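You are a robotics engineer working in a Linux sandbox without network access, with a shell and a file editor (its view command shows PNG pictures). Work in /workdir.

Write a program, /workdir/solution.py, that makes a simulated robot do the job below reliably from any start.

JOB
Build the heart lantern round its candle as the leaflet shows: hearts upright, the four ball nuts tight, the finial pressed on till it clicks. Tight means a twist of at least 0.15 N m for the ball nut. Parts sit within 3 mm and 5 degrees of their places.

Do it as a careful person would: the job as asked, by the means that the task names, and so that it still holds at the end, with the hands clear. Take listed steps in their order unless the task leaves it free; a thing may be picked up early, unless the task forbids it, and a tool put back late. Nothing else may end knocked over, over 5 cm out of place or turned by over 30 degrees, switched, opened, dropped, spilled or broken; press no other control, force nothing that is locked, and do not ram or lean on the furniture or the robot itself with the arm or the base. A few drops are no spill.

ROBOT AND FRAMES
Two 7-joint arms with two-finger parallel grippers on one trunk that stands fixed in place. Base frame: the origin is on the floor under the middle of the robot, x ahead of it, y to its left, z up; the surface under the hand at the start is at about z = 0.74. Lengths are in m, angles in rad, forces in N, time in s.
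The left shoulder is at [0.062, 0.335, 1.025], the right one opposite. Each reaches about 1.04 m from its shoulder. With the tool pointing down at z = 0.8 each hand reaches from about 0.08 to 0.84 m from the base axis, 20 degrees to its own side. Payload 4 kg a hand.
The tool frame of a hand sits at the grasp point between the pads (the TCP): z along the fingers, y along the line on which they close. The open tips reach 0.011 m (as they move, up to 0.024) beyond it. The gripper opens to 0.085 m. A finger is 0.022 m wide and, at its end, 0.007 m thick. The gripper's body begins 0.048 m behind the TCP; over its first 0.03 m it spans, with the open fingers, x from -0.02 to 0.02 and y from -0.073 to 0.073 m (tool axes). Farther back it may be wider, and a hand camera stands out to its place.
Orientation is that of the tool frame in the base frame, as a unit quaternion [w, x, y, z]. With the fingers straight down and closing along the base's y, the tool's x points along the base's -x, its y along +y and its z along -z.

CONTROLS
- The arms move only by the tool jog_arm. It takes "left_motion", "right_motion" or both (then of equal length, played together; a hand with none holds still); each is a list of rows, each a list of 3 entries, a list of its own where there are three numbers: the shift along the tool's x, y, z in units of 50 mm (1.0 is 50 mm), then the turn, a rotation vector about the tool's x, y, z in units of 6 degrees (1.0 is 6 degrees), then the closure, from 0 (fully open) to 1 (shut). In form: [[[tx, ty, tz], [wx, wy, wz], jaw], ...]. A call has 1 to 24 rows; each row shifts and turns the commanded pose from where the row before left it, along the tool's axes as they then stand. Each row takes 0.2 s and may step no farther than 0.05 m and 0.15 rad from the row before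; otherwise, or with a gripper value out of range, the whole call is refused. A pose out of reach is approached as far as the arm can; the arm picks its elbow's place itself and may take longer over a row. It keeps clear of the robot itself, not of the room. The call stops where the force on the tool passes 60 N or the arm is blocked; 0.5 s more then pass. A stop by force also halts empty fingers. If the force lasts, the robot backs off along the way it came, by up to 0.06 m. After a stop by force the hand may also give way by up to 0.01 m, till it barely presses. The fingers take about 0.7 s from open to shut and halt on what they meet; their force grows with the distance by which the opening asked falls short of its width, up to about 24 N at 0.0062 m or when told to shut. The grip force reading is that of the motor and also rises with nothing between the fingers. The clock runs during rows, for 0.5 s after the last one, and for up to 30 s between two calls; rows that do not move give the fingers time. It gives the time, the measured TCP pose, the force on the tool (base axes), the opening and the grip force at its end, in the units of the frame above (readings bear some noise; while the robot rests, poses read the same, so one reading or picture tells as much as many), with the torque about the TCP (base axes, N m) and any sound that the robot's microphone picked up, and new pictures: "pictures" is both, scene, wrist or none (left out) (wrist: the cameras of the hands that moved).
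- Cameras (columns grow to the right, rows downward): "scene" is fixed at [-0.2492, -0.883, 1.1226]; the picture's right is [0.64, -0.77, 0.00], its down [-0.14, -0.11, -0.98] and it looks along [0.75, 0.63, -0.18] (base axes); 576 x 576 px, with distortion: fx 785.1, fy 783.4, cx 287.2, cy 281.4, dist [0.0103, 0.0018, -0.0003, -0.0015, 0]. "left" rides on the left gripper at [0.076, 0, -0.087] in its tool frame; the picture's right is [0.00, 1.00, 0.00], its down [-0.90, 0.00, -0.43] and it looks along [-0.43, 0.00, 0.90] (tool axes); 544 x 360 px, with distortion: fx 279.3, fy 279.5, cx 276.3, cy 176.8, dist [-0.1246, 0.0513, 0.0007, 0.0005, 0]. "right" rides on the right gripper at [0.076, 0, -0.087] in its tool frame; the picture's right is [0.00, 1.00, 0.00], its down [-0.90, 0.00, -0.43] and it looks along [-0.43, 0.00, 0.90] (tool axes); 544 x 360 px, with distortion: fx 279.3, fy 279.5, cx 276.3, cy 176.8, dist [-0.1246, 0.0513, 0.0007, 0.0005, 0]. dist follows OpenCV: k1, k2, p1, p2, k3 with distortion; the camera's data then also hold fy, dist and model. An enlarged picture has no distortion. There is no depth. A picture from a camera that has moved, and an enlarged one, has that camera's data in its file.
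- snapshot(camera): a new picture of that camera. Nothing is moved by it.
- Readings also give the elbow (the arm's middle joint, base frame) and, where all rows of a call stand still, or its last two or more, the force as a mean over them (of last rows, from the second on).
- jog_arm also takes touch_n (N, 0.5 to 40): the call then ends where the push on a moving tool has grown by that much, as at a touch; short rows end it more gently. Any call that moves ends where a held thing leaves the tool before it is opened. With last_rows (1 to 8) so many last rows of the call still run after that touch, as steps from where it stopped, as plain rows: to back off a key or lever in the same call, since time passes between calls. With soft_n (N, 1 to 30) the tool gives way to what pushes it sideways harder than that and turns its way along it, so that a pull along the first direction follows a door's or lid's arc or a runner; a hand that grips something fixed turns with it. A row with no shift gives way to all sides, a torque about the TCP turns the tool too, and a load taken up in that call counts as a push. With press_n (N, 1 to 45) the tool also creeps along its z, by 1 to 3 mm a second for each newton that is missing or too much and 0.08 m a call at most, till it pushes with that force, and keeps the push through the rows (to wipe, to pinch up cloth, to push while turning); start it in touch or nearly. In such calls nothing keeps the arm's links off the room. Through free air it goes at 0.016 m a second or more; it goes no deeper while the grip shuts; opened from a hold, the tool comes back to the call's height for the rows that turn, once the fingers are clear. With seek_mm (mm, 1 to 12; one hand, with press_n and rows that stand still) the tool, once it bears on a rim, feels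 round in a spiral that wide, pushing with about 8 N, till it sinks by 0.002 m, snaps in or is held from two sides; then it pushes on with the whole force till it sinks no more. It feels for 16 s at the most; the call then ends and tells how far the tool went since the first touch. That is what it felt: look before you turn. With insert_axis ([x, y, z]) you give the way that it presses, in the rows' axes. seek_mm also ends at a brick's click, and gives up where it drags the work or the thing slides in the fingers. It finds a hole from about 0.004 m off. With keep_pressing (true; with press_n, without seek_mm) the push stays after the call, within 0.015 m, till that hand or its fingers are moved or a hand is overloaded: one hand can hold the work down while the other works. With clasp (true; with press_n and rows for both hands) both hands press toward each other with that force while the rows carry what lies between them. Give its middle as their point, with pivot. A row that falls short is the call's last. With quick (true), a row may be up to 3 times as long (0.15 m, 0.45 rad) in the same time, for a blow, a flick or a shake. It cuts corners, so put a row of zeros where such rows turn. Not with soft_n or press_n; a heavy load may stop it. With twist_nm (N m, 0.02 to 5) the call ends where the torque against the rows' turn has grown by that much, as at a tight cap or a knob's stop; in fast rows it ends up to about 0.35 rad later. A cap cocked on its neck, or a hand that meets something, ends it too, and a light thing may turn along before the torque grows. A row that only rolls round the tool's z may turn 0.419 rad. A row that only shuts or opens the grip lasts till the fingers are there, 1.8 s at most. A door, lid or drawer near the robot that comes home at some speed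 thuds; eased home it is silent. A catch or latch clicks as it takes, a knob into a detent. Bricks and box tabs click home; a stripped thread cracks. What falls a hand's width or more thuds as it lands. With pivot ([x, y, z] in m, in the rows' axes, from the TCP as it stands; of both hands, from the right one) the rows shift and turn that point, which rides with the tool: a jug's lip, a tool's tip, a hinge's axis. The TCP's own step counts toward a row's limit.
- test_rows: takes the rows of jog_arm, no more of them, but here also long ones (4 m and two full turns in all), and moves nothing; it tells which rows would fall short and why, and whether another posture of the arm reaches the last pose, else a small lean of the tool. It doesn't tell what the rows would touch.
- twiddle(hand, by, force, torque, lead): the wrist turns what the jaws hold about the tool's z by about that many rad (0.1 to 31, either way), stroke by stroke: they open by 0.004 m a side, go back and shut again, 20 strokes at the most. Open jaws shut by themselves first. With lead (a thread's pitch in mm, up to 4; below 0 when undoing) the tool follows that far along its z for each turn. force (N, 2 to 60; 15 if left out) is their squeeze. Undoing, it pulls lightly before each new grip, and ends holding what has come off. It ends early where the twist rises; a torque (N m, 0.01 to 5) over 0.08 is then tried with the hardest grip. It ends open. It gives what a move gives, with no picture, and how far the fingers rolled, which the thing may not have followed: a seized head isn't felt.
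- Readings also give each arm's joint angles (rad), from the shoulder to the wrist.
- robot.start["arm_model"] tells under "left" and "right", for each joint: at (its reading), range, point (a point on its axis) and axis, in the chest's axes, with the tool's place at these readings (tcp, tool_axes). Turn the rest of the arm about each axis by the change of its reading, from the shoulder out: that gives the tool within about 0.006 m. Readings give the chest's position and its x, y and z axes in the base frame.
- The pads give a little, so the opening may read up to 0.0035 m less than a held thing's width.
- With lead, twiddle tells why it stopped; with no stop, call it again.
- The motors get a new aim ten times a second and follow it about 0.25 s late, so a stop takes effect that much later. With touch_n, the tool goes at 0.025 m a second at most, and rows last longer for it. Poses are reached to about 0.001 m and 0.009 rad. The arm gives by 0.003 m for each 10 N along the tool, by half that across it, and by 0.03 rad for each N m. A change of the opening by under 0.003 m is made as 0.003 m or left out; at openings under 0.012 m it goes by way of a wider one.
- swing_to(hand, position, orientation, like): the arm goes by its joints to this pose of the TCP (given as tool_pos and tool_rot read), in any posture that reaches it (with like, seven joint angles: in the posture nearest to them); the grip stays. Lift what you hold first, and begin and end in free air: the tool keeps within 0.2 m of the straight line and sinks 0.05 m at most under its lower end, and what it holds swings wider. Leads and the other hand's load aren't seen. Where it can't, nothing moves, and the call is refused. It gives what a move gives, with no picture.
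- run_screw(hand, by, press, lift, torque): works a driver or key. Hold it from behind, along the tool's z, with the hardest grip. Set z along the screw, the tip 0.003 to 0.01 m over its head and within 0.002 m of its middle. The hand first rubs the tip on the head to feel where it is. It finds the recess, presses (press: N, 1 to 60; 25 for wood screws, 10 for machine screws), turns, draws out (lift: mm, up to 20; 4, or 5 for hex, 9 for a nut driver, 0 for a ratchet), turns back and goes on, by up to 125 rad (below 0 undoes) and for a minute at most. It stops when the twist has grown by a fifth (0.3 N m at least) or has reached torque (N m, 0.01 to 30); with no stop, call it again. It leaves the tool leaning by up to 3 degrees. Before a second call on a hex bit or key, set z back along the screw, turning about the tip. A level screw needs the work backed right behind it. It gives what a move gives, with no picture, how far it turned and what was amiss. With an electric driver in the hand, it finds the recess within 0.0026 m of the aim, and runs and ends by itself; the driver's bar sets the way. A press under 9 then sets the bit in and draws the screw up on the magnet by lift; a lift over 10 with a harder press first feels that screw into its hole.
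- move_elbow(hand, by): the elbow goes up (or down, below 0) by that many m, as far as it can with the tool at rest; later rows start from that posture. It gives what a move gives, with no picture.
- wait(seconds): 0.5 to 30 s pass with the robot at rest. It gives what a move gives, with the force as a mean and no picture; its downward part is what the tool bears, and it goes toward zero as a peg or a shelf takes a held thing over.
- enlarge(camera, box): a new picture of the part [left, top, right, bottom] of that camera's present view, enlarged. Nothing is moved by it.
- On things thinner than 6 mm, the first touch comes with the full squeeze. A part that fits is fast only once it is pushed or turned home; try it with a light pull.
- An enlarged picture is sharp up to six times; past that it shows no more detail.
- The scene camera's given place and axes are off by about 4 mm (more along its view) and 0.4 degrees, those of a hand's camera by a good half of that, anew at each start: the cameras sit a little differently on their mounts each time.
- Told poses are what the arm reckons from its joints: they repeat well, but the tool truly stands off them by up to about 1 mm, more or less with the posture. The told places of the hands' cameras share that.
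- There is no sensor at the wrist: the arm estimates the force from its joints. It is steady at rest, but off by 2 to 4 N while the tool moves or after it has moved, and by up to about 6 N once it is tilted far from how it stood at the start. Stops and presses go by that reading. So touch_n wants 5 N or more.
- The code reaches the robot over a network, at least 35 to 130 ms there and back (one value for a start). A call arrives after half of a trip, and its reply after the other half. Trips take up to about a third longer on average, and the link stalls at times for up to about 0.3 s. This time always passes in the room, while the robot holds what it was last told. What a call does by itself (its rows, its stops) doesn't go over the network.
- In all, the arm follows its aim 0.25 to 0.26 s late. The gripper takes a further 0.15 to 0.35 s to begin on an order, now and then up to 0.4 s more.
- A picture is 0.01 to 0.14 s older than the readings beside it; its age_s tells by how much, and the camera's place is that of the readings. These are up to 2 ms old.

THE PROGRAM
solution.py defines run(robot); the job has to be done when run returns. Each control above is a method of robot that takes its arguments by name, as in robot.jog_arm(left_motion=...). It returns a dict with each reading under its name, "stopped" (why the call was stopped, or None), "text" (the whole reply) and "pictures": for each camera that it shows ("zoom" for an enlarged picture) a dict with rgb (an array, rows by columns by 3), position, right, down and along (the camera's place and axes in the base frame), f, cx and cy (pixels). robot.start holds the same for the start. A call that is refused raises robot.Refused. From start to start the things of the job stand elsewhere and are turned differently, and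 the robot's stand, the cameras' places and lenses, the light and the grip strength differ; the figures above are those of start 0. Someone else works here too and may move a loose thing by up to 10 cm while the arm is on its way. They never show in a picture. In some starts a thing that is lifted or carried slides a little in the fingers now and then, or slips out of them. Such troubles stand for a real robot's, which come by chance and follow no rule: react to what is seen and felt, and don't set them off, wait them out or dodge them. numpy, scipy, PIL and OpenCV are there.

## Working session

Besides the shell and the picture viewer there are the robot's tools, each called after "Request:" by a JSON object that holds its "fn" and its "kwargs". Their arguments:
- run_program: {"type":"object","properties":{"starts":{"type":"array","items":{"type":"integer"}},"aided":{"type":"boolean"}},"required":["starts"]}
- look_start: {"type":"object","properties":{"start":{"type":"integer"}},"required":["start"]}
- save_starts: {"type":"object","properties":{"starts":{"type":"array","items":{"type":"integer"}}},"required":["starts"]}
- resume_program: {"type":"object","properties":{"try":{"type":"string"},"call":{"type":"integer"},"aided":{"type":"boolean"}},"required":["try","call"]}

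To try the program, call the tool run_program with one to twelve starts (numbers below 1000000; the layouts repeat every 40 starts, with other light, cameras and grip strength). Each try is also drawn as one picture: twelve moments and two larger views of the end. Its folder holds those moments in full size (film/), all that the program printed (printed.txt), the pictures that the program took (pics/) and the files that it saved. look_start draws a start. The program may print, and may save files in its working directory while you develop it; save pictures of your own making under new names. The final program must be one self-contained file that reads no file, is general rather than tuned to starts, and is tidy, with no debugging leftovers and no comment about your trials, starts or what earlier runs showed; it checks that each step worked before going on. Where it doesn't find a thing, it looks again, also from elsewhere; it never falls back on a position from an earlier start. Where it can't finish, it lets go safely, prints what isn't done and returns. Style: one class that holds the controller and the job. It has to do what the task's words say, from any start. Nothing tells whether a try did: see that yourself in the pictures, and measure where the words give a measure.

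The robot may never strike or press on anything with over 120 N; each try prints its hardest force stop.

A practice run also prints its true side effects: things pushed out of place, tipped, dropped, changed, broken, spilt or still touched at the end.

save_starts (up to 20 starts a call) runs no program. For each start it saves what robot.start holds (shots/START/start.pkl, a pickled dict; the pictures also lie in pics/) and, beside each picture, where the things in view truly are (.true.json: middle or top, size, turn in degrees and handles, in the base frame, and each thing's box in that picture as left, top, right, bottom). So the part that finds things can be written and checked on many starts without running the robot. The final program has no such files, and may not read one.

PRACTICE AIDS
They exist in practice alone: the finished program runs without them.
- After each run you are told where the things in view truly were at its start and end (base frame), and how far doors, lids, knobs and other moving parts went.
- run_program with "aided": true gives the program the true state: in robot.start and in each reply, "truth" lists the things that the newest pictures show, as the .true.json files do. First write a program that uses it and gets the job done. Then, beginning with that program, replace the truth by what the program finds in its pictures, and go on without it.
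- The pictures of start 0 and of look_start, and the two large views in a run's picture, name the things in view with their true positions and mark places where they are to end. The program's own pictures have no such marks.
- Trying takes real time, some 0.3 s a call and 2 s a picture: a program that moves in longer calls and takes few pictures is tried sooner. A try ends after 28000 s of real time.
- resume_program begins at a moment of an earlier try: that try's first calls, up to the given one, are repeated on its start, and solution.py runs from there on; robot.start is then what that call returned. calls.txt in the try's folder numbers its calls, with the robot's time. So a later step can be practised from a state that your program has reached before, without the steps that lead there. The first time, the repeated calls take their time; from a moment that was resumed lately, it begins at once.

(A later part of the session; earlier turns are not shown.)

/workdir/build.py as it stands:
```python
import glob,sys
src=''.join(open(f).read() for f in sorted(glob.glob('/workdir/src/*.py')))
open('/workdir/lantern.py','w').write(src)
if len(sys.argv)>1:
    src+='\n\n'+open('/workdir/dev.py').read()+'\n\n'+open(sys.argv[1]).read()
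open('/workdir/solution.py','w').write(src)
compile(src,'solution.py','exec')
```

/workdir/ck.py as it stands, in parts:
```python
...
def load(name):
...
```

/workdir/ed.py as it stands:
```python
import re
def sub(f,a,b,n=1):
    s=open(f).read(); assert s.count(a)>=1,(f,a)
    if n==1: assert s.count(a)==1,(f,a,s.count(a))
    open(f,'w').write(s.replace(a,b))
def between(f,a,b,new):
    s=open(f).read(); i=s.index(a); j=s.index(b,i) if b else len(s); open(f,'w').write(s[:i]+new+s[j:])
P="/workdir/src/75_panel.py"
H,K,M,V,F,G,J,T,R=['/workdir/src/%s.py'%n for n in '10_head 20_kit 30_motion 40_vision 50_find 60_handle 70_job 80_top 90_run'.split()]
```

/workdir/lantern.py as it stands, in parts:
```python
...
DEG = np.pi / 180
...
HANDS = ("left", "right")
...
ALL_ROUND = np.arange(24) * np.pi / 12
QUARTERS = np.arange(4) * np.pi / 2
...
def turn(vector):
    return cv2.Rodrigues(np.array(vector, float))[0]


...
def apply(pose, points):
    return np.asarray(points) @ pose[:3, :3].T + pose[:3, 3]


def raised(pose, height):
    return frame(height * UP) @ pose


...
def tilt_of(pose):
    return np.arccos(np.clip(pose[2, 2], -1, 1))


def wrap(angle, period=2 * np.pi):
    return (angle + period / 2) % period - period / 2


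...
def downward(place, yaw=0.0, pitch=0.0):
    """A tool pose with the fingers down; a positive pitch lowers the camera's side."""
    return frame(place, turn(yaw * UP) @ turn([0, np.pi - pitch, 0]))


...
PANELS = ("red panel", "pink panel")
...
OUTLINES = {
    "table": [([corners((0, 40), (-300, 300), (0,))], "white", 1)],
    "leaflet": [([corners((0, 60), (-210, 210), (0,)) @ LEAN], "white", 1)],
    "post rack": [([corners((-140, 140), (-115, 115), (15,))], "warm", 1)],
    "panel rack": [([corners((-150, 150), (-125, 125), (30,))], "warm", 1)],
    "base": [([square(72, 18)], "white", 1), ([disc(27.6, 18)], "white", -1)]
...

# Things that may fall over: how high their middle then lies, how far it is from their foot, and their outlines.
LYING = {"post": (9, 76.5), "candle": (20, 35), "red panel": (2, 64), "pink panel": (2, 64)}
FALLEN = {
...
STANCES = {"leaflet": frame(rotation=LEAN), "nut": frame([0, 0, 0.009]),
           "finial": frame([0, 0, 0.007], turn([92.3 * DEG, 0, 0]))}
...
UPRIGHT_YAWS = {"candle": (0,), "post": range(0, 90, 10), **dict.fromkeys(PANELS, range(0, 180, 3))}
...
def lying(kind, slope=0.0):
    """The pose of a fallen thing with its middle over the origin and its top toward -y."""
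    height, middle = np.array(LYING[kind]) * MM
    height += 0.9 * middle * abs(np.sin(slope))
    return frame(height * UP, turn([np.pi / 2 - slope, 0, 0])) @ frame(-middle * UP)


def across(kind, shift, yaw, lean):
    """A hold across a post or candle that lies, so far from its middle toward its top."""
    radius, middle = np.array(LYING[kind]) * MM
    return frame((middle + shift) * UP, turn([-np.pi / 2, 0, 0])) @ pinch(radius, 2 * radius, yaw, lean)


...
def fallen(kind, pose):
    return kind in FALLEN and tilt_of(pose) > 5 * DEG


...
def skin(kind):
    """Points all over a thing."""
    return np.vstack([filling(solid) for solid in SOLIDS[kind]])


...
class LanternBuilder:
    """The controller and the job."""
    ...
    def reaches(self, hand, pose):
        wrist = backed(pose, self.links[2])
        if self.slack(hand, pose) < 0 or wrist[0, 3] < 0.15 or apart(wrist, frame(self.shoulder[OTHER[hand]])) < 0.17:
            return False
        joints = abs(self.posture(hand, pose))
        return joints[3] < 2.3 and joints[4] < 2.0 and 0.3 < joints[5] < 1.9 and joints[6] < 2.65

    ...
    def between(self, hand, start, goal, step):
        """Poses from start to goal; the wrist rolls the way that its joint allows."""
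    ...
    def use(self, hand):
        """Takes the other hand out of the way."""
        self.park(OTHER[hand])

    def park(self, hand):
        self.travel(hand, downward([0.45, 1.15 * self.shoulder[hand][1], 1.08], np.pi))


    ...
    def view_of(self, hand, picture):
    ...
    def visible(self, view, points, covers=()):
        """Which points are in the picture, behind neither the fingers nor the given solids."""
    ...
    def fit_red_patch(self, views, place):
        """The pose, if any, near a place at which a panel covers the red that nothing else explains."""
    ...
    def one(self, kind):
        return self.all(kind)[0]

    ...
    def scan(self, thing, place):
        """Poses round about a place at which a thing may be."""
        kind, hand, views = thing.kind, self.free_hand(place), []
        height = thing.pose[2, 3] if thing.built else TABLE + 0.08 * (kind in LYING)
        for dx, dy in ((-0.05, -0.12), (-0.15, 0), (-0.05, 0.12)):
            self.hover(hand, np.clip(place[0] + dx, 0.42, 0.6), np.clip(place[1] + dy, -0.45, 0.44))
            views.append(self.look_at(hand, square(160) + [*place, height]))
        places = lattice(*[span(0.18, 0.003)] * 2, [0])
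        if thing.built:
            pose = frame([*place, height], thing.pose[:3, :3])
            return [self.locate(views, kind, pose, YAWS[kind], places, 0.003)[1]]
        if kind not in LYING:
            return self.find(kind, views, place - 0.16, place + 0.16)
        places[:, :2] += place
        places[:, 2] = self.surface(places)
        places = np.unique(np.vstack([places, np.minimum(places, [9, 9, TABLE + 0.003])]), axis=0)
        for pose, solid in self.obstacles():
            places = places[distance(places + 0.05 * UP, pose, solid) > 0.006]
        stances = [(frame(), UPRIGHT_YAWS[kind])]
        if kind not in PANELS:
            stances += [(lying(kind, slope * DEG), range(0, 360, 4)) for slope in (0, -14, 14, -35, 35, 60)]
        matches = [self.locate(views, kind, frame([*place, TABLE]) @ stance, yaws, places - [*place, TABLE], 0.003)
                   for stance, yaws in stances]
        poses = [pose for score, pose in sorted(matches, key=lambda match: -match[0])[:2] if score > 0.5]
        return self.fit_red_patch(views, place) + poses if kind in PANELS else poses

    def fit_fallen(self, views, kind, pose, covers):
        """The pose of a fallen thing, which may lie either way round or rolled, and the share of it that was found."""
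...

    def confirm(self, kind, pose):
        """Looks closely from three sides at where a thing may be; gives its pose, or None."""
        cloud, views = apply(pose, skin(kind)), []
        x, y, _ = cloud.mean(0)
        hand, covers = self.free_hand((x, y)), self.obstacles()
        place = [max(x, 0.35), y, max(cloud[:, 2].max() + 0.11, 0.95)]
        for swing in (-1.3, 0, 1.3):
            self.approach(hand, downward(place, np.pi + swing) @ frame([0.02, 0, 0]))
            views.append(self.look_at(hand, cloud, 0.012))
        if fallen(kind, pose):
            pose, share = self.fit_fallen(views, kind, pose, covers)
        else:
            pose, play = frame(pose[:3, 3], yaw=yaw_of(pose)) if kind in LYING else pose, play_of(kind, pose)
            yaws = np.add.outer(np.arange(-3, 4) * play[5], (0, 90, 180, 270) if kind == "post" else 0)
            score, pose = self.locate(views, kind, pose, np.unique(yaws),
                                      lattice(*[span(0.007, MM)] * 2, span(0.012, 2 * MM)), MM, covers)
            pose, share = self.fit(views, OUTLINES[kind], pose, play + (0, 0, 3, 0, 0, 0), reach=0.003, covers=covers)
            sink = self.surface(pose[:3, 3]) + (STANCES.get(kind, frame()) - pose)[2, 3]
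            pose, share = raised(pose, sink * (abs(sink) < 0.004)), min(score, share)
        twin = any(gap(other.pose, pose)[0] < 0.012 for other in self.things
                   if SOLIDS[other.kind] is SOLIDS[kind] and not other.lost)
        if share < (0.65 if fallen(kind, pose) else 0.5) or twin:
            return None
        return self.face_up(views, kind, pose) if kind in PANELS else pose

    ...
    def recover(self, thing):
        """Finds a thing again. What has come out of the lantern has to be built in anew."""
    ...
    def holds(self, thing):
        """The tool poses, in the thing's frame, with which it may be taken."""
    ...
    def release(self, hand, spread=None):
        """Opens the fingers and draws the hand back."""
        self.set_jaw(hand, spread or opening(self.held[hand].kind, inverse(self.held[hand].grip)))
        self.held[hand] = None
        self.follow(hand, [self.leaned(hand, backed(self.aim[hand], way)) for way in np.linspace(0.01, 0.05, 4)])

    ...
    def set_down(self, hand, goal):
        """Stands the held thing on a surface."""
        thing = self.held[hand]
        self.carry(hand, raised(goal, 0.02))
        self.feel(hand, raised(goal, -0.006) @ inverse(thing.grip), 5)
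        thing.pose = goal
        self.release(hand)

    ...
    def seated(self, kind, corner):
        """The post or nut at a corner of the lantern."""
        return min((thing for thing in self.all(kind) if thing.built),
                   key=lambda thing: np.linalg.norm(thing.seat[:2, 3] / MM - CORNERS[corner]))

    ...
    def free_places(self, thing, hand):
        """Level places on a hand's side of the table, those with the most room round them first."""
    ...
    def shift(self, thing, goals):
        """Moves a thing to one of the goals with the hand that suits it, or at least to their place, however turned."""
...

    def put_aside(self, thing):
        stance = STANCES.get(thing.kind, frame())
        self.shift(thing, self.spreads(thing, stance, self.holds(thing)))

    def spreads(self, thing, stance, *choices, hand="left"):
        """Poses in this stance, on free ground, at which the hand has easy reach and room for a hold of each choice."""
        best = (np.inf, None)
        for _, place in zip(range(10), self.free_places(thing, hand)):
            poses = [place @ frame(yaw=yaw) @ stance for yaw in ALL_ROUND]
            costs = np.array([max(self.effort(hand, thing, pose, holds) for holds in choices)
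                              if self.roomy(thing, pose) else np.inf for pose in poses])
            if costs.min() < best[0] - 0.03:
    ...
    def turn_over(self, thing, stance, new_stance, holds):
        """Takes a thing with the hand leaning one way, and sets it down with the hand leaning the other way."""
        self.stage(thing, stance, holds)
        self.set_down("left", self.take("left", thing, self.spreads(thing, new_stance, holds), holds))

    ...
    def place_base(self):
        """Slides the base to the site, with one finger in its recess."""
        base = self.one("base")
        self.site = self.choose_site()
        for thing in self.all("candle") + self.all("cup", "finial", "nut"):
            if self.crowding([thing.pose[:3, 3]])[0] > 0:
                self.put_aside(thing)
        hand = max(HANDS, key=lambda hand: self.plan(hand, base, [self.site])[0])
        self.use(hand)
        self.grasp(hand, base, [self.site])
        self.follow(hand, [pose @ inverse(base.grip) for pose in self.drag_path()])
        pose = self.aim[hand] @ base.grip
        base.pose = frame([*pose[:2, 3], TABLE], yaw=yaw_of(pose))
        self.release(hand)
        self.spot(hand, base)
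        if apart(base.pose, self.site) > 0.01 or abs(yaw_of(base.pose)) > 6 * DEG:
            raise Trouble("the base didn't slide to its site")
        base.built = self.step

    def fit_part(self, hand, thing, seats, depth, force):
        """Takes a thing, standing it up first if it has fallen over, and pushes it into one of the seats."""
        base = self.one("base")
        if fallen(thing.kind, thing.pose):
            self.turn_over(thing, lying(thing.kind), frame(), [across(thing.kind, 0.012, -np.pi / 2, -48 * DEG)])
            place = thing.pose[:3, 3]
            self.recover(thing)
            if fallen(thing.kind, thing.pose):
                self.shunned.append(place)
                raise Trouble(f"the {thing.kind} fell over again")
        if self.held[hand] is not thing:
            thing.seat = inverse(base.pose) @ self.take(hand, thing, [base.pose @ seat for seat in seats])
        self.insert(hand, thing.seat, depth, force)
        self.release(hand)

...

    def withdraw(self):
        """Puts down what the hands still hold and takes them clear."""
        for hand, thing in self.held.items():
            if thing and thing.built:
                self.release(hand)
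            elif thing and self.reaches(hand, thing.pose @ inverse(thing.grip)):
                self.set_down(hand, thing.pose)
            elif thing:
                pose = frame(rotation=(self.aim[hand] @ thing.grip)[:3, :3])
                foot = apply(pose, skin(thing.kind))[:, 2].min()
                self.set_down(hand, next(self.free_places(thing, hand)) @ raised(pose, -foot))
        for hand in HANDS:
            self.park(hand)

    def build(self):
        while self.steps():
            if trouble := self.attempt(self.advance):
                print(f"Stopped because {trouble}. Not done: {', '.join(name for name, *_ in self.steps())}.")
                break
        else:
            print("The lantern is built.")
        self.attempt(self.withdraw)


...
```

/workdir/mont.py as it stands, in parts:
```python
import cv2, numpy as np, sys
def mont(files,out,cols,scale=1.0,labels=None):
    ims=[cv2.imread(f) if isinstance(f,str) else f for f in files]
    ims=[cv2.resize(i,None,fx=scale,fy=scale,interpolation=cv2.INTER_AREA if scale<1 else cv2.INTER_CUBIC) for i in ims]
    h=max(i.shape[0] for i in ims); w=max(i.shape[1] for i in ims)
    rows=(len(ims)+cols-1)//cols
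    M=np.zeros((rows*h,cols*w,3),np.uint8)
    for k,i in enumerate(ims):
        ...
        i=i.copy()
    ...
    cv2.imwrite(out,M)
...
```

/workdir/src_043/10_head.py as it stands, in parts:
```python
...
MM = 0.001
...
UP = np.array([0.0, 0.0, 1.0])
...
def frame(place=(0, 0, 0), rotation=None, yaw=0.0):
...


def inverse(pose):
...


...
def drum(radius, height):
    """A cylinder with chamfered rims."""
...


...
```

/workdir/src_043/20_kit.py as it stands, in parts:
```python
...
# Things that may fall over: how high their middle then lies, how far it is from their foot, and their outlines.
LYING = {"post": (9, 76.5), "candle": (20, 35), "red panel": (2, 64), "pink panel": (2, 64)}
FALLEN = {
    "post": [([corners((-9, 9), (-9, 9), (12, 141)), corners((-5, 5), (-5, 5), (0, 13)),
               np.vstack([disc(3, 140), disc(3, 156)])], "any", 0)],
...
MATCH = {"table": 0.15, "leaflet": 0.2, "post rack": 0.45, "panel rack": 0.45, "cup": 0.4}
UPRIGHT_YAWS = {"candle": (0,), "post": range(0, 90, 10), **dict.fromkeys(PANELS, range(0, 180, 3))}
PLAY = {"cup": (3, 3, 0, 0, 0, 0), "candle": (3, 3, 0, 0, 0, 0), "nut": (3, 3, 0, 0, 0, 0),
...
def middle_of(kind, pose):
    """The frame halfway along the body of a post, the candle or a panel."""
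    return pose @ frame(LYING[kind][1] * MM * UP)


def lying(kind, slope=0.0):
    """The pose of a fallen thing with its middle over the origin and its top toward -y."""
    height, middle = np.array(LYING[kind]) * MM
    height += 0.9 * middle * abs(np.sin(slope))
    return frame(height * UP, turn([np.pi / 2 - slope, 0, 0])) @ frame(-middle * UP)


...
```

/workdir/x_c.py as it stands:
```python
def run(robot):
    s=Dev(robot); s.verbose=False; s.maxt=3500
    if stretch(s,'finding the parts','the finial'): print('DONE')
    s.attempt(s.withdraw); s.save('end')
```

View /workdir/v/a.png

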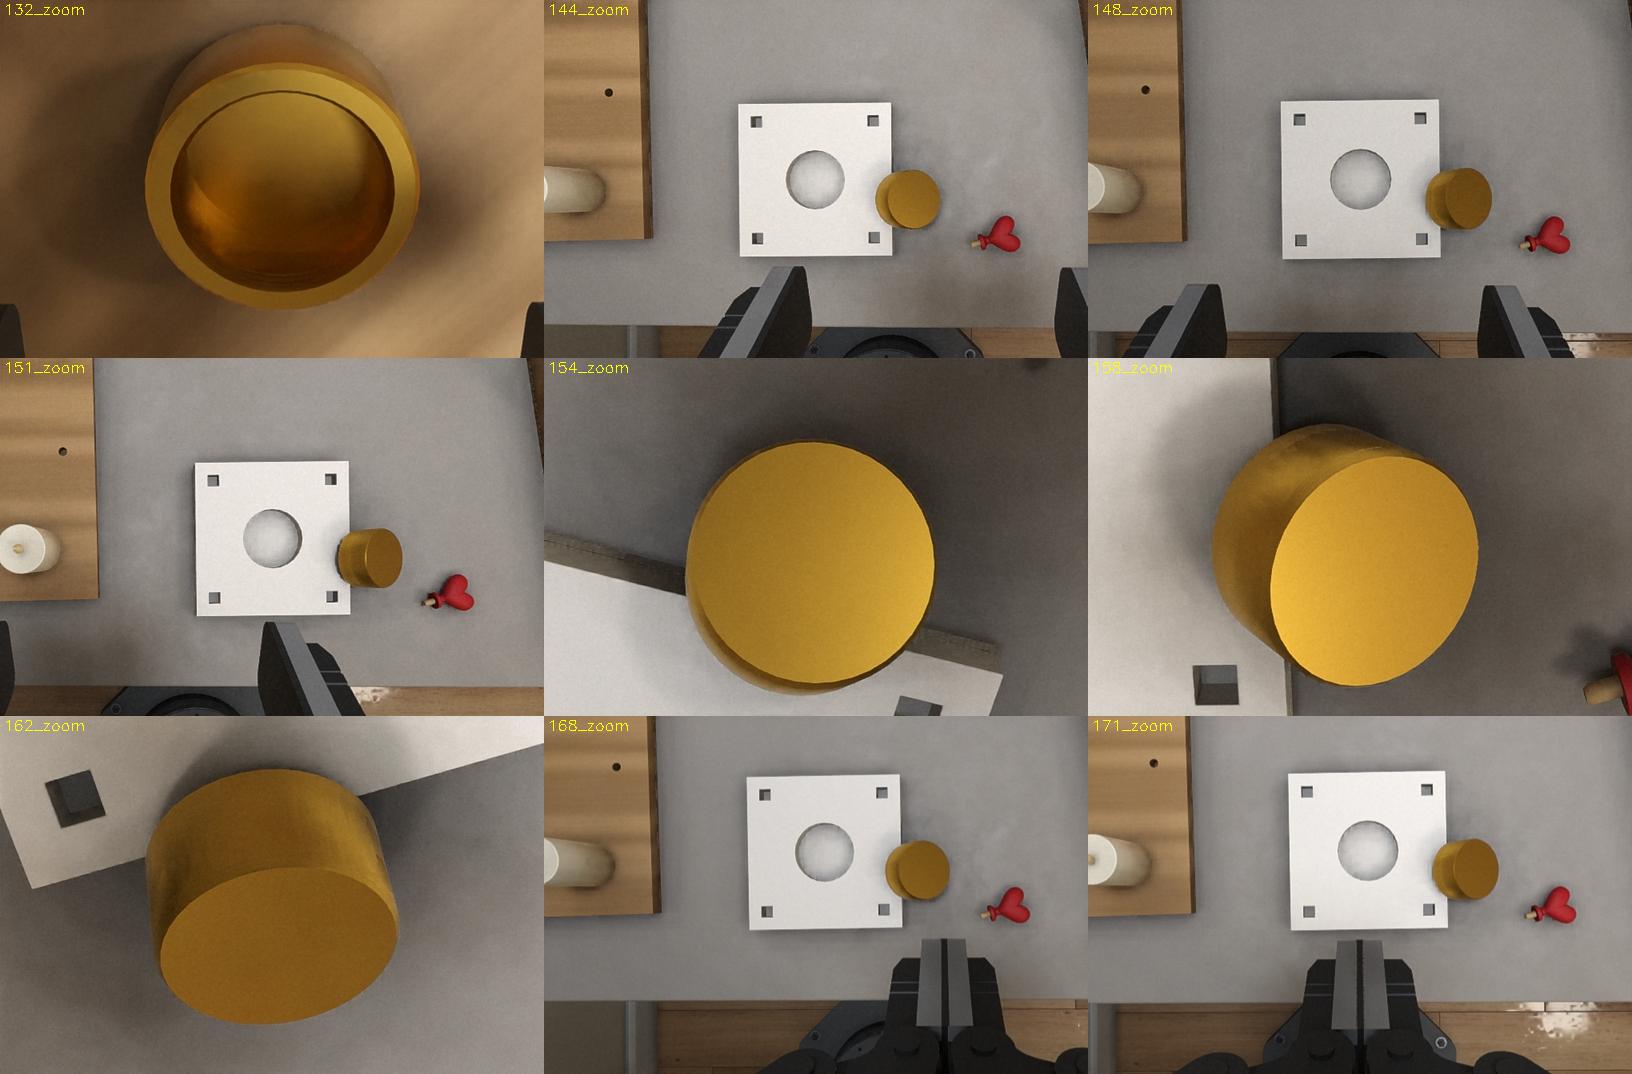

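```bash
cd /workdir && cat runs/043_start29/printed.txt | cut -c1-200; cat t51.py; echo; cat t50.py; ls runs/043_start29/pics/*.png | xargs -n1 basename | tr '\n' ' '; ls runs/044_start29/*.pkl runs/044_start28/*.pkl runs/044_start25/*.pkl
```

```text
Stopped because there is no room or reach to take the post. Not done: post 1, red panel 2, pink panel 1, pink panel 2, the roof, nut 1, nut 2, nut 3, nut 4, tightening nut 1, tightening nut 2, tighten
import t3,sys,time,glob,pickle
from lantern import *
S=t3.S
def brief(T): return f"({T[0,3]*1e3:.0f},{T[1,3]*1e3:.0f},{T[2,3]*1e3:.0f}) t{np.degrees(tilt_of(T)):.0f} head {np.degrees(np.arctan2(T[1,2],T[0,2])):.0f} roll {np.degrees(wrap(np.arctan2(T[2,0],T[2,1]),np.pi/2)):.1f}"
def kind_of(o):
    for k,v in FALLEN.items():
        if len(v[0][0])==len(o[0][0]) and all(a.shape==b.shape and np.allclose(a,b) for a,b in zip(v[0][0],o[0][0])) and len(o)==1: return k
for f in sorted(glob.glob('runs/0[234]*/fits.pkl')):
    run=f.split('/')[1]
    if run<'027': continue
    try: F=t3.fits(run)
    except Exception as e: print(run,'ERR',e); continue
    last=None
    for n,d in F.items():
        k=kind_of(d['outlines'])
        if not k or len(d['views'])!=3 or d['out'][1]<0.6: continue
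        views=t3.fviews(d); p=d['out'][0]
        seen=np.mean([S.visible(v,apply(p,skin(k)),d['covers']).mean() for v in views])
        line=f"{run} {n} {k} {brief(p)} q{d['out'][1]:.2f} seen {seen:.2f}"
        if k in('post','candle'):
            rs=[S.fit(views,d['outlines'],st,(5,5,5,7,7,12*(k=='post')),middle_of(k,st),0.008,d['covers']) for st in [d['pose']@frame(yaw=r*DEG) for r in (0,-25,25)]]
            line+=' | '+' | '.join(f"{brief(a)} {b:.2f}" for a,b in rs)
        print(line)

import t3,sys,time
from lantern import *
S=t3.S
np.set_printoptions(suppress=True,linewidth=200)
def brief(T): return f"({T[0,3]*1e3:.1f},{T[1,3]*1e3:.1f},{T[2,3]*1e3:.1f}) t{np.degrees(tilt_of(T)):.1f} head {np.degrees(np.arctan2(T[1,2],T[0,2])):.1f} roll {np.degrees(wrap(np.arctan2(T[2,0],T[2,1]),np.pi/2)):.1f}"
run=sys.argv[1]; F=t3.fits(run)
for n in map(int,sys.argv[2:]):
    d=F[n]; views=t3.fviews(d); print(n,brief(d['out'][0]),d['out'][1])
    for roll in (0,-22,22,45):
        st=d['pose']@frame(yaw=roll*DEG); t=time.time()
        p,sh=S.fit(views,d['outlines'],st,(5,5,5,7,7,12),middle_of('post',st),0.008,d['covers'])
        seen=sum(len(S.contour(v,d['outlines'][0][0],p,d['covers'],5)[0]) for v in views)/sum(len(S.contour(v,d['outlines'][0][0],p,None,5)[0]) for v in views)
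        print('   ',roll,brief(p),round(sh,2),'seen',round(seen,2),round(time.time()-t,1))
000_left.png 000_right.png 000_scene.png 009_right.png 013_right.png 019_left.png 022_left.png 026_left.png 030_zoom.png 035_zoom.png 039_zoom.png 042_zoom.png 049_zoom.png 053_zoom.png 056_zoom.png 060_zoom.png 067_zoom.png 085_zoom.png 104_zoom.png 112_zoom.png 118_zoom.png 127_zoom.png 128_zoom.png 134_zoom.png 135_zoom.png 137_zoom.png 145_zoom.png 154_zoom.png 155_zoom.png 164_zoom.png 173_zoom.png 174_zoom.png 181_zoom.png 190_zoom.png 191_zoom.png 193_zoom.png 201_zoom.png 210_zoom.png 211_zoom.png 219_zoom.png 229_zoom.png 230_zoom.png 232_zoom.png 243_zoom.png 251_zoom.png 252_zoom.png 253_zoom.png 255_zoom.png 257_right.png 259_zoom.png 268_zoom.png 275_zoom.png 276_zoom.png 277_zoom.png 283_zoom.png 286_zoom.png 289_zoom.png 292_zoom.png 296_zoom.png 299_zoom.png 302_zoom.png 305_zoom.png 308_zoom.png 312_zoom.png 315_zoom.png 318_zoom.png 321_zoom.png 324_zoom.png 328_zoom.png 331_zoom.png 334_zoom.png 337_zoom.png 341_zoom.png 344_zoom.png 348_zoom.png 351_zoom.png 354_zoom.png 358_zoom.png 361_zoom.png 364_zoom.png 367_zoom.png 373_zoom.png 376_zoom.png 379_zoom.png 382_zoom.png 385_zoom.png 389_zoom.png 392_zoom.png 395_zoom.png 398_zoom.png 402_zoom.png 405_zoom.png 408_zoom.png runs/044_start25/ckpt_end.pkl
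runs/044_start25/ckpt_finding_the_parts.pkl
runs/044_start25/ckpt_the_base.pkl
runs/044_start25/ckpt_the_cup.pkl
runs/044_start25/fits.pkl
runs/044_start28/ckpt_end.pkl
runs/044_start28/ckpt_finding_the_parts.pkl
runs/044_start28/ckpt_the_base.pkl
runs/044_start28/ckpt_the_cup.pkl
runs/044_start28/fits.pkl
runs/044_start29/ckpt_end.pkl
runs/044_start29/ckpt_finding_the_parts.pkl
runs/044_start29/ckpt_post_1.pkl
runs/044_start29/ckpt_post_2.pkl
runs/044_start29/ckpt_post_3.pkl
runs/044_start29/ckpt_post_4.pkl
runs/044_start29/ckpt_red_panel_1.pkl
runs/044_start29/ckpt_red_panel_2.pkl
runs/044_start29/ckpt_the_base.pkl
runs/044_start29/ckpt_the_candle.pkl
runs/044_start29/ckpt_the_cup.pkl
runs/044_start29/ckpt_trouble1.pkl
runs/044_start29/fits.pkl
```

```bash
cd /workdir && P=runs/043_start29/pics; python3 mont.py v/a.png 4 0.75 $P/251_zoom.png $P/252_zoom.png $P/253_zoom.png $P/255_zoom.png $P/257_right.png $P/259_zoom.png $P/268_zoom.png $P/275_zoom.png $P/276_zoom.png $P/277_zoom.png $P/283_zoom.png $P/286_zoom.png $P/289_zoom.png $P/292_zoom.png $P/296_zoom.png $P/299_zoom.png $P/302_zoom.png $P/305_zoom.png $P/308_zoom.png $P/312_zoom.png; grep -n TROUBLE runs/044_start29/log.txt; sed -n 250,280p runs/043_start29/calls.txt | tr '\n' ';'
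```

```text
57:  TROUBLE #62 the finial isn't where it was | put_aside>shift>take>grasp>spot
250 393.8 s jog_arm;251 398.7 s jog_arm;252 398.8 s enlarge;253 399.8 s jog_arm;254 402.8 s jog_arm;255 402.8 s enlarge;256 403.8 s jog_arm;257 406.6 s jog_arm;258 406.6 s enlarge;259 409.1 s jog_arm;260 412.7 s jog_arm;261 412.7 s enlarge;262 413.7 s jog_arm;263 415.3 s jog_arm;264 415.3 s enlarge;265 416.3 s jog_arm;266 417.9 s jog_arm;267 417.9 s enlarge;268 437.4 s jog_arm;269 439.4 s jog_arm;270 439.5 s enlarge;271 442.5 s jog_arm;272 443.6 s jog_arm;273 443.8 s enlarge;274 444.8 s jog_arm;275 447.8 s jog_arm;276 447.9 s enlarge;277 453.8 s jog_arm;278 455.0 s jog_arm;279 455.0 s enlarge;280 458.0 s jog_arm;
```

View /workdir/v/a.png

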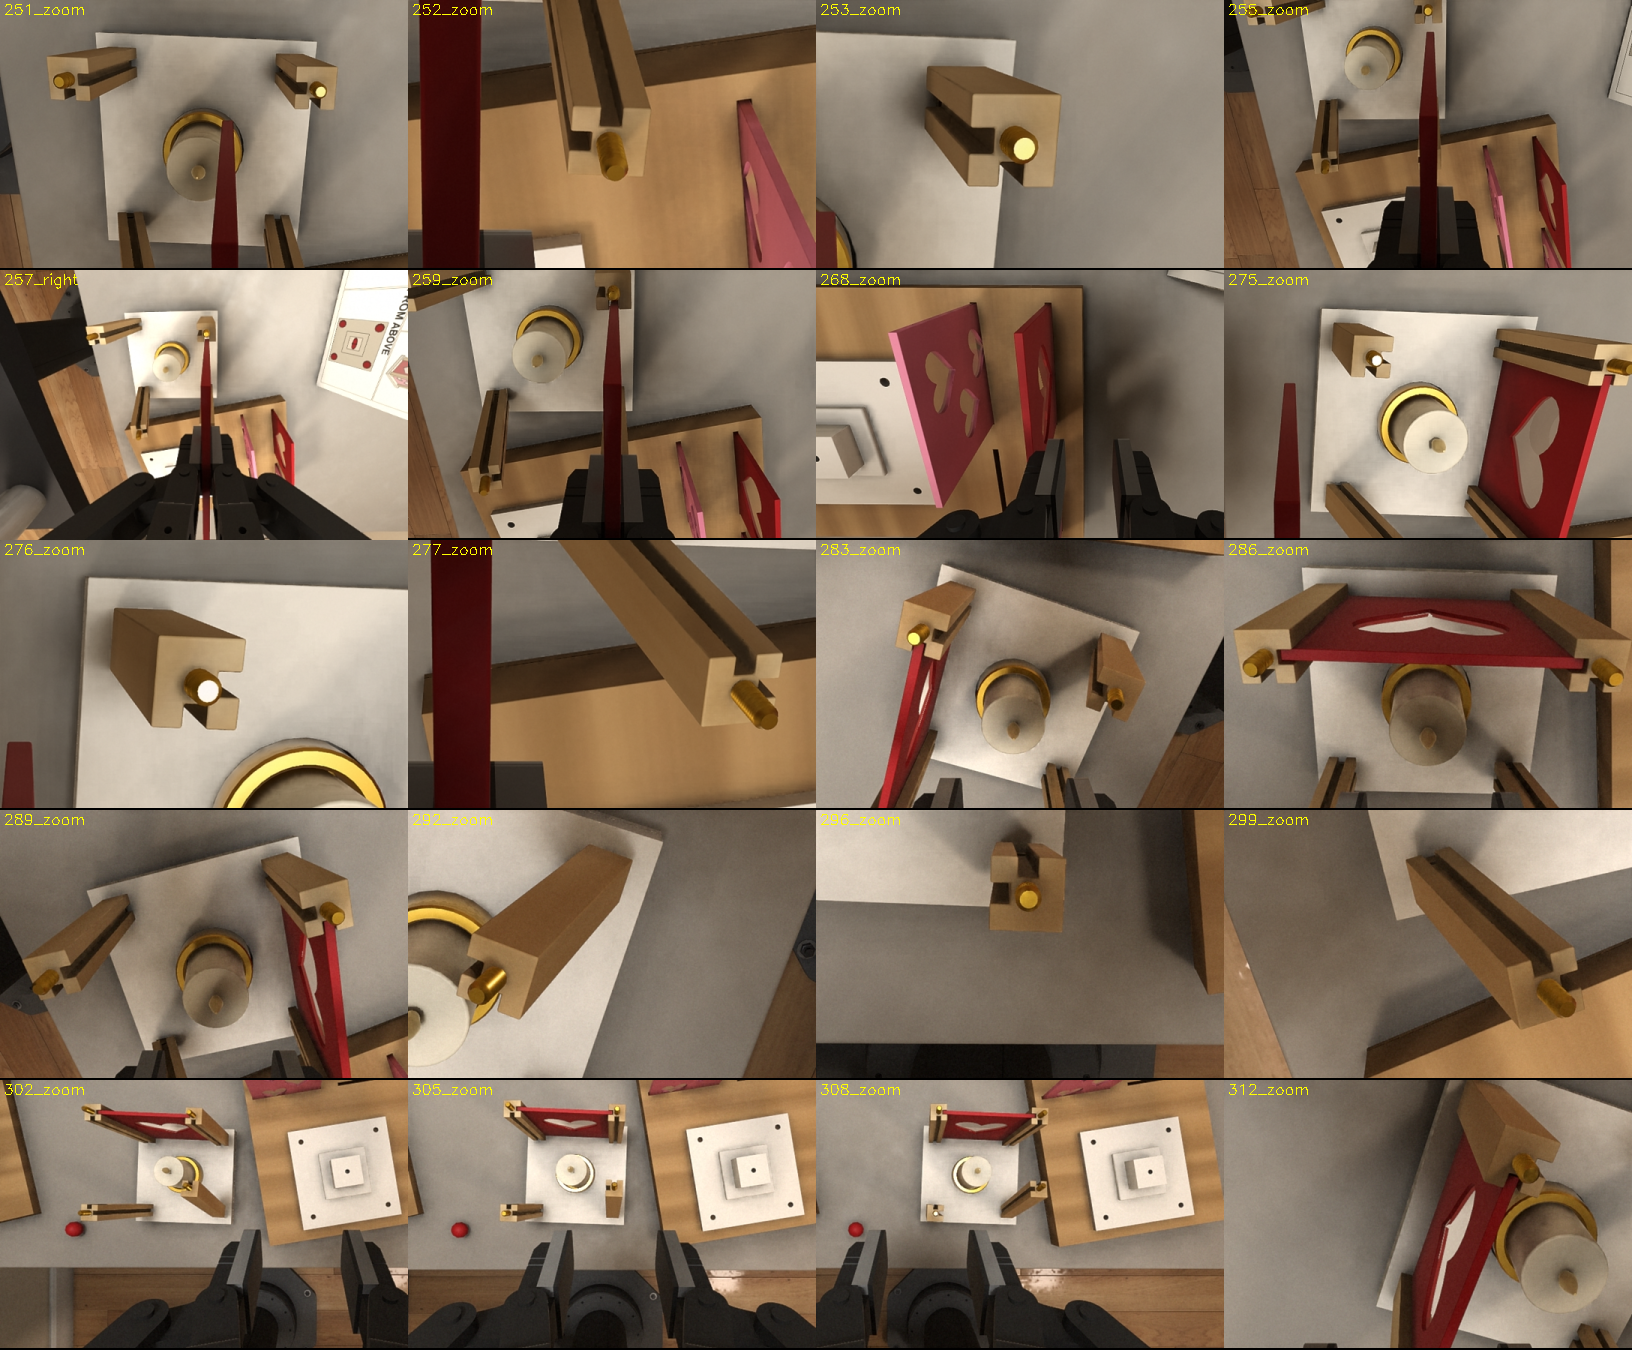

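```bash
cd /workdir && python3 - <<'E'
from ed import *
sub(K,'''LYING = {"post": (9, 76.5), "candle": (20, 35), "red panel": (2, 64), "pink panel": (2, 64)}
FALLEN = {
''','''LYING = {"cup": (27, 14.5), "candle": (20, 35), "post": (9, 76.5), "red panel": (2, 64), "pink panel": (2, 64)}
SLOPES = {"cup": (0, 30, 60, 90), "candle": (0, -14, 14, -35, 35, 60), "post": (0, -14, 14, -35, 35, 60, 79)}
FALLEN = {
    "cup": [([drum(27, 29)], "any", 0)],
''')
sub(K,'''UPRIGHT_YAWS = {"candle": (0,), ''','''UPRIGHT_YAWS = {"cup": (0,), "candle": (0,), ''')
sub(K,'''    """The frame halfway along the body of a post, the candle or a panel."""
    return pose @ frame(LYING[kind][1] * MM * UP)
''','''    """The frame halfway along the body of a thing that may fall over."""
    return pose @ frame(LYING[kind][1] * MM * UP)


def end_for_end(kind, pose):
    return middle_of(kind, pose) @ np.diag([-1, 1, -1, 1]) @ inverse(middle_of(kind, frame()))
''')
sub(K,'''    height += 0.9 * middle * abs(np.sin(slope))
''','''    height = height * np.cos(slope) + 0.95 * middle * abs(np.sin(slope))
''')
E
grep -n "LYING\|fallen(" src/*.py | cut -c1-190
```

```text
src/20_kit.py:58:LYING = {"cup": (27, 14.5), "candle": (20, 35), "post": (9, 76.5), "red panel": (2, 64), "pink panel": (2, 64)}
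src/20_kit.py:104:    return pose @ frame(LYING[kind][1] * MM * UP)
src/20_kit.py:113:    height, middle = np.array(LYING[kind]) * MM
src/20_kit.py:120:    radius, middle = np.array(LYING[kind]) * MM
src/20_kit.py:131:def fallen(kind, pose):
src/20_kit.py:136:    return (FALLEN if fallen(kind, pose) else OUTLINES)[kind]
src/20_kit.py:141:    return np.array(PLAY[kind] if kind in PLAY and not fallen(kind, pose) else (3, 3, 0, 0, 0, 2))
src/50_find.py:184:        height = thing.pose[2, 3] if thing.built else TABLE + 0.08 * (kind in LYING)
src/50_find.py:192:        if kind not in LYING:
src/50_find.py:207:    def fit_fallen(self, views, kind, pose, covers):
src/50_find.py:231:        if fallen(kind, pose):
src/50_find.py:232:            pose, share = self.fit_fallen(views, kind, pose, covers)
src/50_find.py:234:            pose, play = frame(pose[:3, 3], yaw=yaw_of(pose)) if kind in LYING else pose, play_of(kind, pose)
src/50_find.py:243:        if share < (0.65 if fallen(kind, pose) else 0.5) or twin:
src/60_handle.py:9:        if thing.kind in ("post", "candle") and fallen(thing.kind, thing.pose):
src/60_handle.py:10:            shifts = np.array([0, 0.35, -0.35, 0.7, -0.7]) * LYING[thing.kind][1] * MM
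src/70_job.py:122:        if fallen(thing.kind, thing.pose):
src/70_job.py:126:            if fallen(thing.kind, thing.pose):
src/70_job.py:180:            if fallen(panel.kind, panel.pose):
src/70_job.py:186:        while fallen(panel.kind, panel.pose):
src/90_run.py:29:                            or thing.kind == "post" and fallen("post", thing.pose)):
```

```bash
cd /workdir && python3 - <<'E'
from ed import *
sub(K,'"cup": (0, 30, 60, 90), ','"cup": (0, -30, -60, -85), ')
sub(K,'''# Things that may fall over: how high their middle then lies, how far it is from their foot, and their outlines.
''','''# Things that may fall over: how high their middle then lies and how far it is from their foot,
# the slopes (degrees) at which to look for them, and their outlines.
''')
sub(K,'''    """A hold across a post or candle that lies, so far from its middle toward its top."""''','''    """A hold across a cup, candle or post that lies, so far from its middle toward its top."""''')
sub(F,'''        stances = [(frame(), UPRIGHT_YAWS[kind])]
        if kind not in PANELS:
            stances += [(lying(kind, slope * DEG), range(0, 360, 4)) for slope in (0, -14, 14, -35, 35, 60)]
''','''        stances = [(frame(), UPRIGHT_YAWS[kind])]
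        stances += [(lying(kind, slope * DEG), range(0, 360, 4)) for slope in SLOPES.get(kind, ())]
''')
between(F,'    def fit_fallen(','    def confirm(','''    def fit_fallen(self, views, kind, pose, covers):
        """The pose of a fallen thing, which may lie either way round or rolled, and the share of it that was found."""
        ends = [pose, end_for_end(kind, pose)]
        if kind in PANELS:
            starts, play = [pose, *self.fit_red_patch(views, middle_of(kind, pose)[:2, 3])], (5, 5, 5, 4, 4, 4)
        elif kind == "post":
            starts, play = [end @ frame(yaw=roll * DEG) for end in ends for roll in (0, -22, 22)], (5, 5, 5, 7, 7, 12)
        else:
            starts, play = ends, (5, 5, 5, 9, 7, 0)
        pose, share = max((self.fit(views, FALLEN[kind], start, play, middle_of(kind, start), 0.008, covers)
                           for start in starts), key=lambda fit: fit[1])
        in_view = np.mean([self.visible(view, apply(pose, skin(kind)), covers).mean() for view in views])
        return self.mouth_side(views, pose) if kind == "cup" else pose, share * (in_view > 0.4)

    def mouth_side(self, views, pose):
        """Which way round the cup lies, by whether its inner rim shows on the end that is seen best."""
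        view, pose = max(product(views, (pose, end_for_end("cup", pose))),
                         key=lambda pair: apply(inverse(pair[1]), pair[0].eye[:3, 3])[2])
        share = self.fit([view], OUTLINES["cup"][1:2], pose, (1, 1, 0, 0, 0, 0), pose, 0.0015)[1]
        return pose if share > 0.5 else end_for_end("cup", pose)

''')
sub(F,'''            pose, share = self.fit_fallen(views, kind, pose, covers)
        else:
''','''            pose, share = self.fit_fallen(views, kind, pose, covers)
        if not fallen(kind, pose):
''')
sub(G,'''        if thing.kind in ("post", "candle") and fallen(thing.kind, thing.pose):
''','''        if thing.kind == "cup" and tilt_of(thing.pose) > 40 * DEG:
            return [frame(0.0145 * UP, yaw=roll) @ frame(rotation=turn([-angle, 0, 0])) @ downward(0.015 * UP, yaw)
                    for angle, roll, yaw in product(ALL_ROUND[3:13], ALL_ROUND, QUARTERS[1::2])]
        if thing.kind in ("post", "candle") and tilt_of(thing.pose) > 40 * DEG:
''')
sub(J,'''    def put_aside(self, thing):
        stance = STANCES.get(thing.kind, frame())
        self.shift(thing, self.spreads(thing, stance, self.holds(thing)))
''','''    def put_aside(self, thing):
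        """Moves a thing to free ground; what has fallen over is stood up there."""
        kind = thing.kind
        if kind not in LYING or tilt_of(thing.pose) < 40 * DEG:
            return self.shift(thing, self.spreads(thing, STANCES.get(kind, frame()), self.holds(thing)))
        hold = across(kind, min(12, 0.35 * LYING[kind][1]) * MM, -np.pi / 2, -48 * DEG)
        if kind == "cup" and tilt_of(thing.pose) > 130 * DEG:
            self.turn_over(thing, lying(kind, -np.pi / 2), lying(kind), [end_for_end(kind, frame()) @ hold])
            self.recover(thing)
        self.turn_over(thing, lying(kind), frame(), [hold])
''')
sub(J,'''            self.turn_over(thing, lying(thing.kind), frame(), [across(thing.kind, 0.012, -np.pi / 2, -48 * DEG)])
            place''','''            self.put_aside(thing)
            place''')
between(R,'    def withdraw(self):','    def build(self):','''    def withdraw(self):
        """Puts down what the hands still hold and takes them clear."""
        for hand, thing in self.held.items():
            if thing and thing.built:
                self.release(hand)
            elif thing:
                self.use(hand)
                goal = thing.pose
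                if not self.reaches(hand, goal @ inverse(thing.grip)):
                    goal = frame(rotation=(self.aim[hand] @ thing.grip)[:3, :3])
                    foot = apply(goal, skin(thing.kind))[:, 2].min()
                    goal = next(self.free_places(thing, hand)) @ raised(goal, -foot)
                self.set_down(hand, goal)
        for hand in HANDS:
            self.park(hand)

''')
E
python3 build.py x_c.py && cat > t52.py <<'E'
"""replays scan/confirm on the pictures of a final run"""
import t3,sys,time,json,ck
from lantern import *
def brief(T): return f"({T[0,3]*1e3:.1f},{T[1,3]*1e3:.1f},{T[2,3]*1e3:.1f}) t{np.degrees(tilt_of(T)):.1f} head {np.degrees(np.arctan2(T[1,2],T[0,2])):.0f} roll {np.degrees(wrap(np.arctan2(T[2,0],T[2,1]),np.pi/2)):.1f}"
class Replay(LanternBuilder):
    def __init__(s,name,run,hand,width): s.__dict__.update(ck.load(name).__dict__); s.run=run; s.hand=hand; s.reading[hand+'_grip_width']=width; s.held={h:None for h in HANDS}
    def free_hand(s,p): return s.hand
    def hover(s,*a): pass
    def approach(s,*a): pass
    def look_at(s,hand,*a):
        f=f'runs/{s.run}/pics/{s.queue.pop(0):03d}_zoom'; d=json.load(open(f+'.json')); d['rgb']=cv2.imread(f+'.png')[:,:,::-1]; return s.view_of(hand,d)
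    def locate(s,views,kind,*a):
        o=LanternBuilder.locate(s,views,kind,*a); print('  locate %.2f'%o[0],brief(o[1])); return o
    def fit(s,*a,**k):
        o=LanternBuilder.fit(s,*a,**k); print('  fit %.2f'%o[1],brief(o[0])); return o
if __name__=='__main__':
  if '25' in sys.argv:
    s=Replay('044_start25/the_base','043_start25','right',.085); t=s.one('cup'); t.lost=True
    s.queue=[144,148,151]; t0=time.time(); g=s.scan(t,np.array([.48,-.03])); print(time.time()-t0)
    for p in g:
        s.queue=[154,158,162]; r=s.confirm('cup',p); print('->',None if r is None else brief(r))
  if '29' in sys.argv:
    s=Replay('044_start29/red_panel_1','043_start29','left',.035); t=s.seated('post',0); t.lost=True; t.built=None; print(brief(t.pose))
    s.queue=[302,305,308]; t0=time.time(); g=s.scan(t,t.pose[:2,3]); print(time.time()-t0)
    for p in g:
        s.queue=[292,296,299]; r=s.confirm('post',p); print('->',None if r is None else brief(r))
E
python3 t52.py 25 29
```

```text
  locate 0.77 (489.0,-9.0,743.0) t0.0 head 0 roll 0.0
  locate 0.61 (471.0,-114.5,767.0) t90.0 head 90 roll 0.0
  locate 0.87 (483.0,-92.4,777.5) t120.0 head -170 roll 0.0
  locate 0.95 (471.0,-103.8,778.0) t150.0 head 98 roll 0.0
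  locate 0.93 (471.0,-97.7,770.5) t175.0 head 110 roll 0.0
4.287991285324097
  fit 0.86 (471.0,-102.7,778.9) t151.2 head 91 roll -5.8
  fit 0.86 (470.7,-88.8,753.4) t28.8 head -89 roll 5.8
  fit 0.00 (470.7,-88.8,753.4) t28.8 head -89 roll 5.8
-> (471.0,-102.7,778.9) t151.2 head 91 roll -5.8
  fit 0.81 (471.4,-101.2,778.5) t156.3 head 96 roll -13.7
  fit 0.82 (470.2,-89.6,751.9) t23.7 head -84 roll 13.6
  fit 0.00 (470.2,-89.6,751.9) t23.7 head -84 roll 13.6
-> (471.4,-101.2,778.5) t156.3 head 96 roll -13.6
(436.3,-35.5,746.0) t0.0 head 0 roll 0.0
  locate 0.58 (463.3,-35.5,758.0) t0.0 head 0 roll 0.0
  locate 0.60 (394.3,-133.0,749.0) t90.0 head -82 roll 0.0
  locate 0.61 (397.3,-129.3,784.8) t104.0 head -82 roll 0.0
  locate 0.61 (580.3,107.7,747.8) t76.0 head -94 roll 0.0
  locate 0.62 (556.3,-23.9,835.9) t125.0 head 82 roll 0.0
  locate 0.61 (574.3,108.1,745.2) t55.0 head -98 roll 0.0
  locate 0.61 (562.3,2.7,744.2) t30.0 head 94 roll 0.0
  locate 0.83 (436.3,-36.0,756.0) t11.0 head -2 roll 0.0
14.578383922576904
  fit 0.93 (433.1,-35.5,754.2) t12.8 head -2 roll 0.5
  fit 0.93 (433.1,-35.4,754.2) t12.8 head -2 roll 0.4
  fit 0.93 (433.1,-35.5,754.2) t12.8 head -2 roll 0.4
  fit 0.89 (466.8,-36.8,903.4) t167.2 head 178 roll -0.4
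  fit 0.89 (466.8,-36.8,903.4) t167.2 head 178 roll -0.5
  fit 0.89 (466.8,-36.8,903.4) t167.2 head 178 roll -0.3
-> (433.1,-35.5,754.2) t12.8 head -2 roll 0.4
  fit 0.00 (556.3,-23.9,835.9) t125.0 head 82 roll 0.0
  fit 0.00 (556.3,-23.9,835.9) t125.0 head 82 roll -22.0
  fit 0.00 (556.3,-23.9,835.9) t125.0 head 82 roll 22.0
  fit 0.00 (573.8,100.2,748.2) t55.0 head -98 roll 0.0
  fit 0.00 (573.8,100.2,748.2) t55.0 head -98 roll -22.0
  fit 0.00 (573.8,100.2,748.2) t55.0 head -98 roll 22.0
-> None
```

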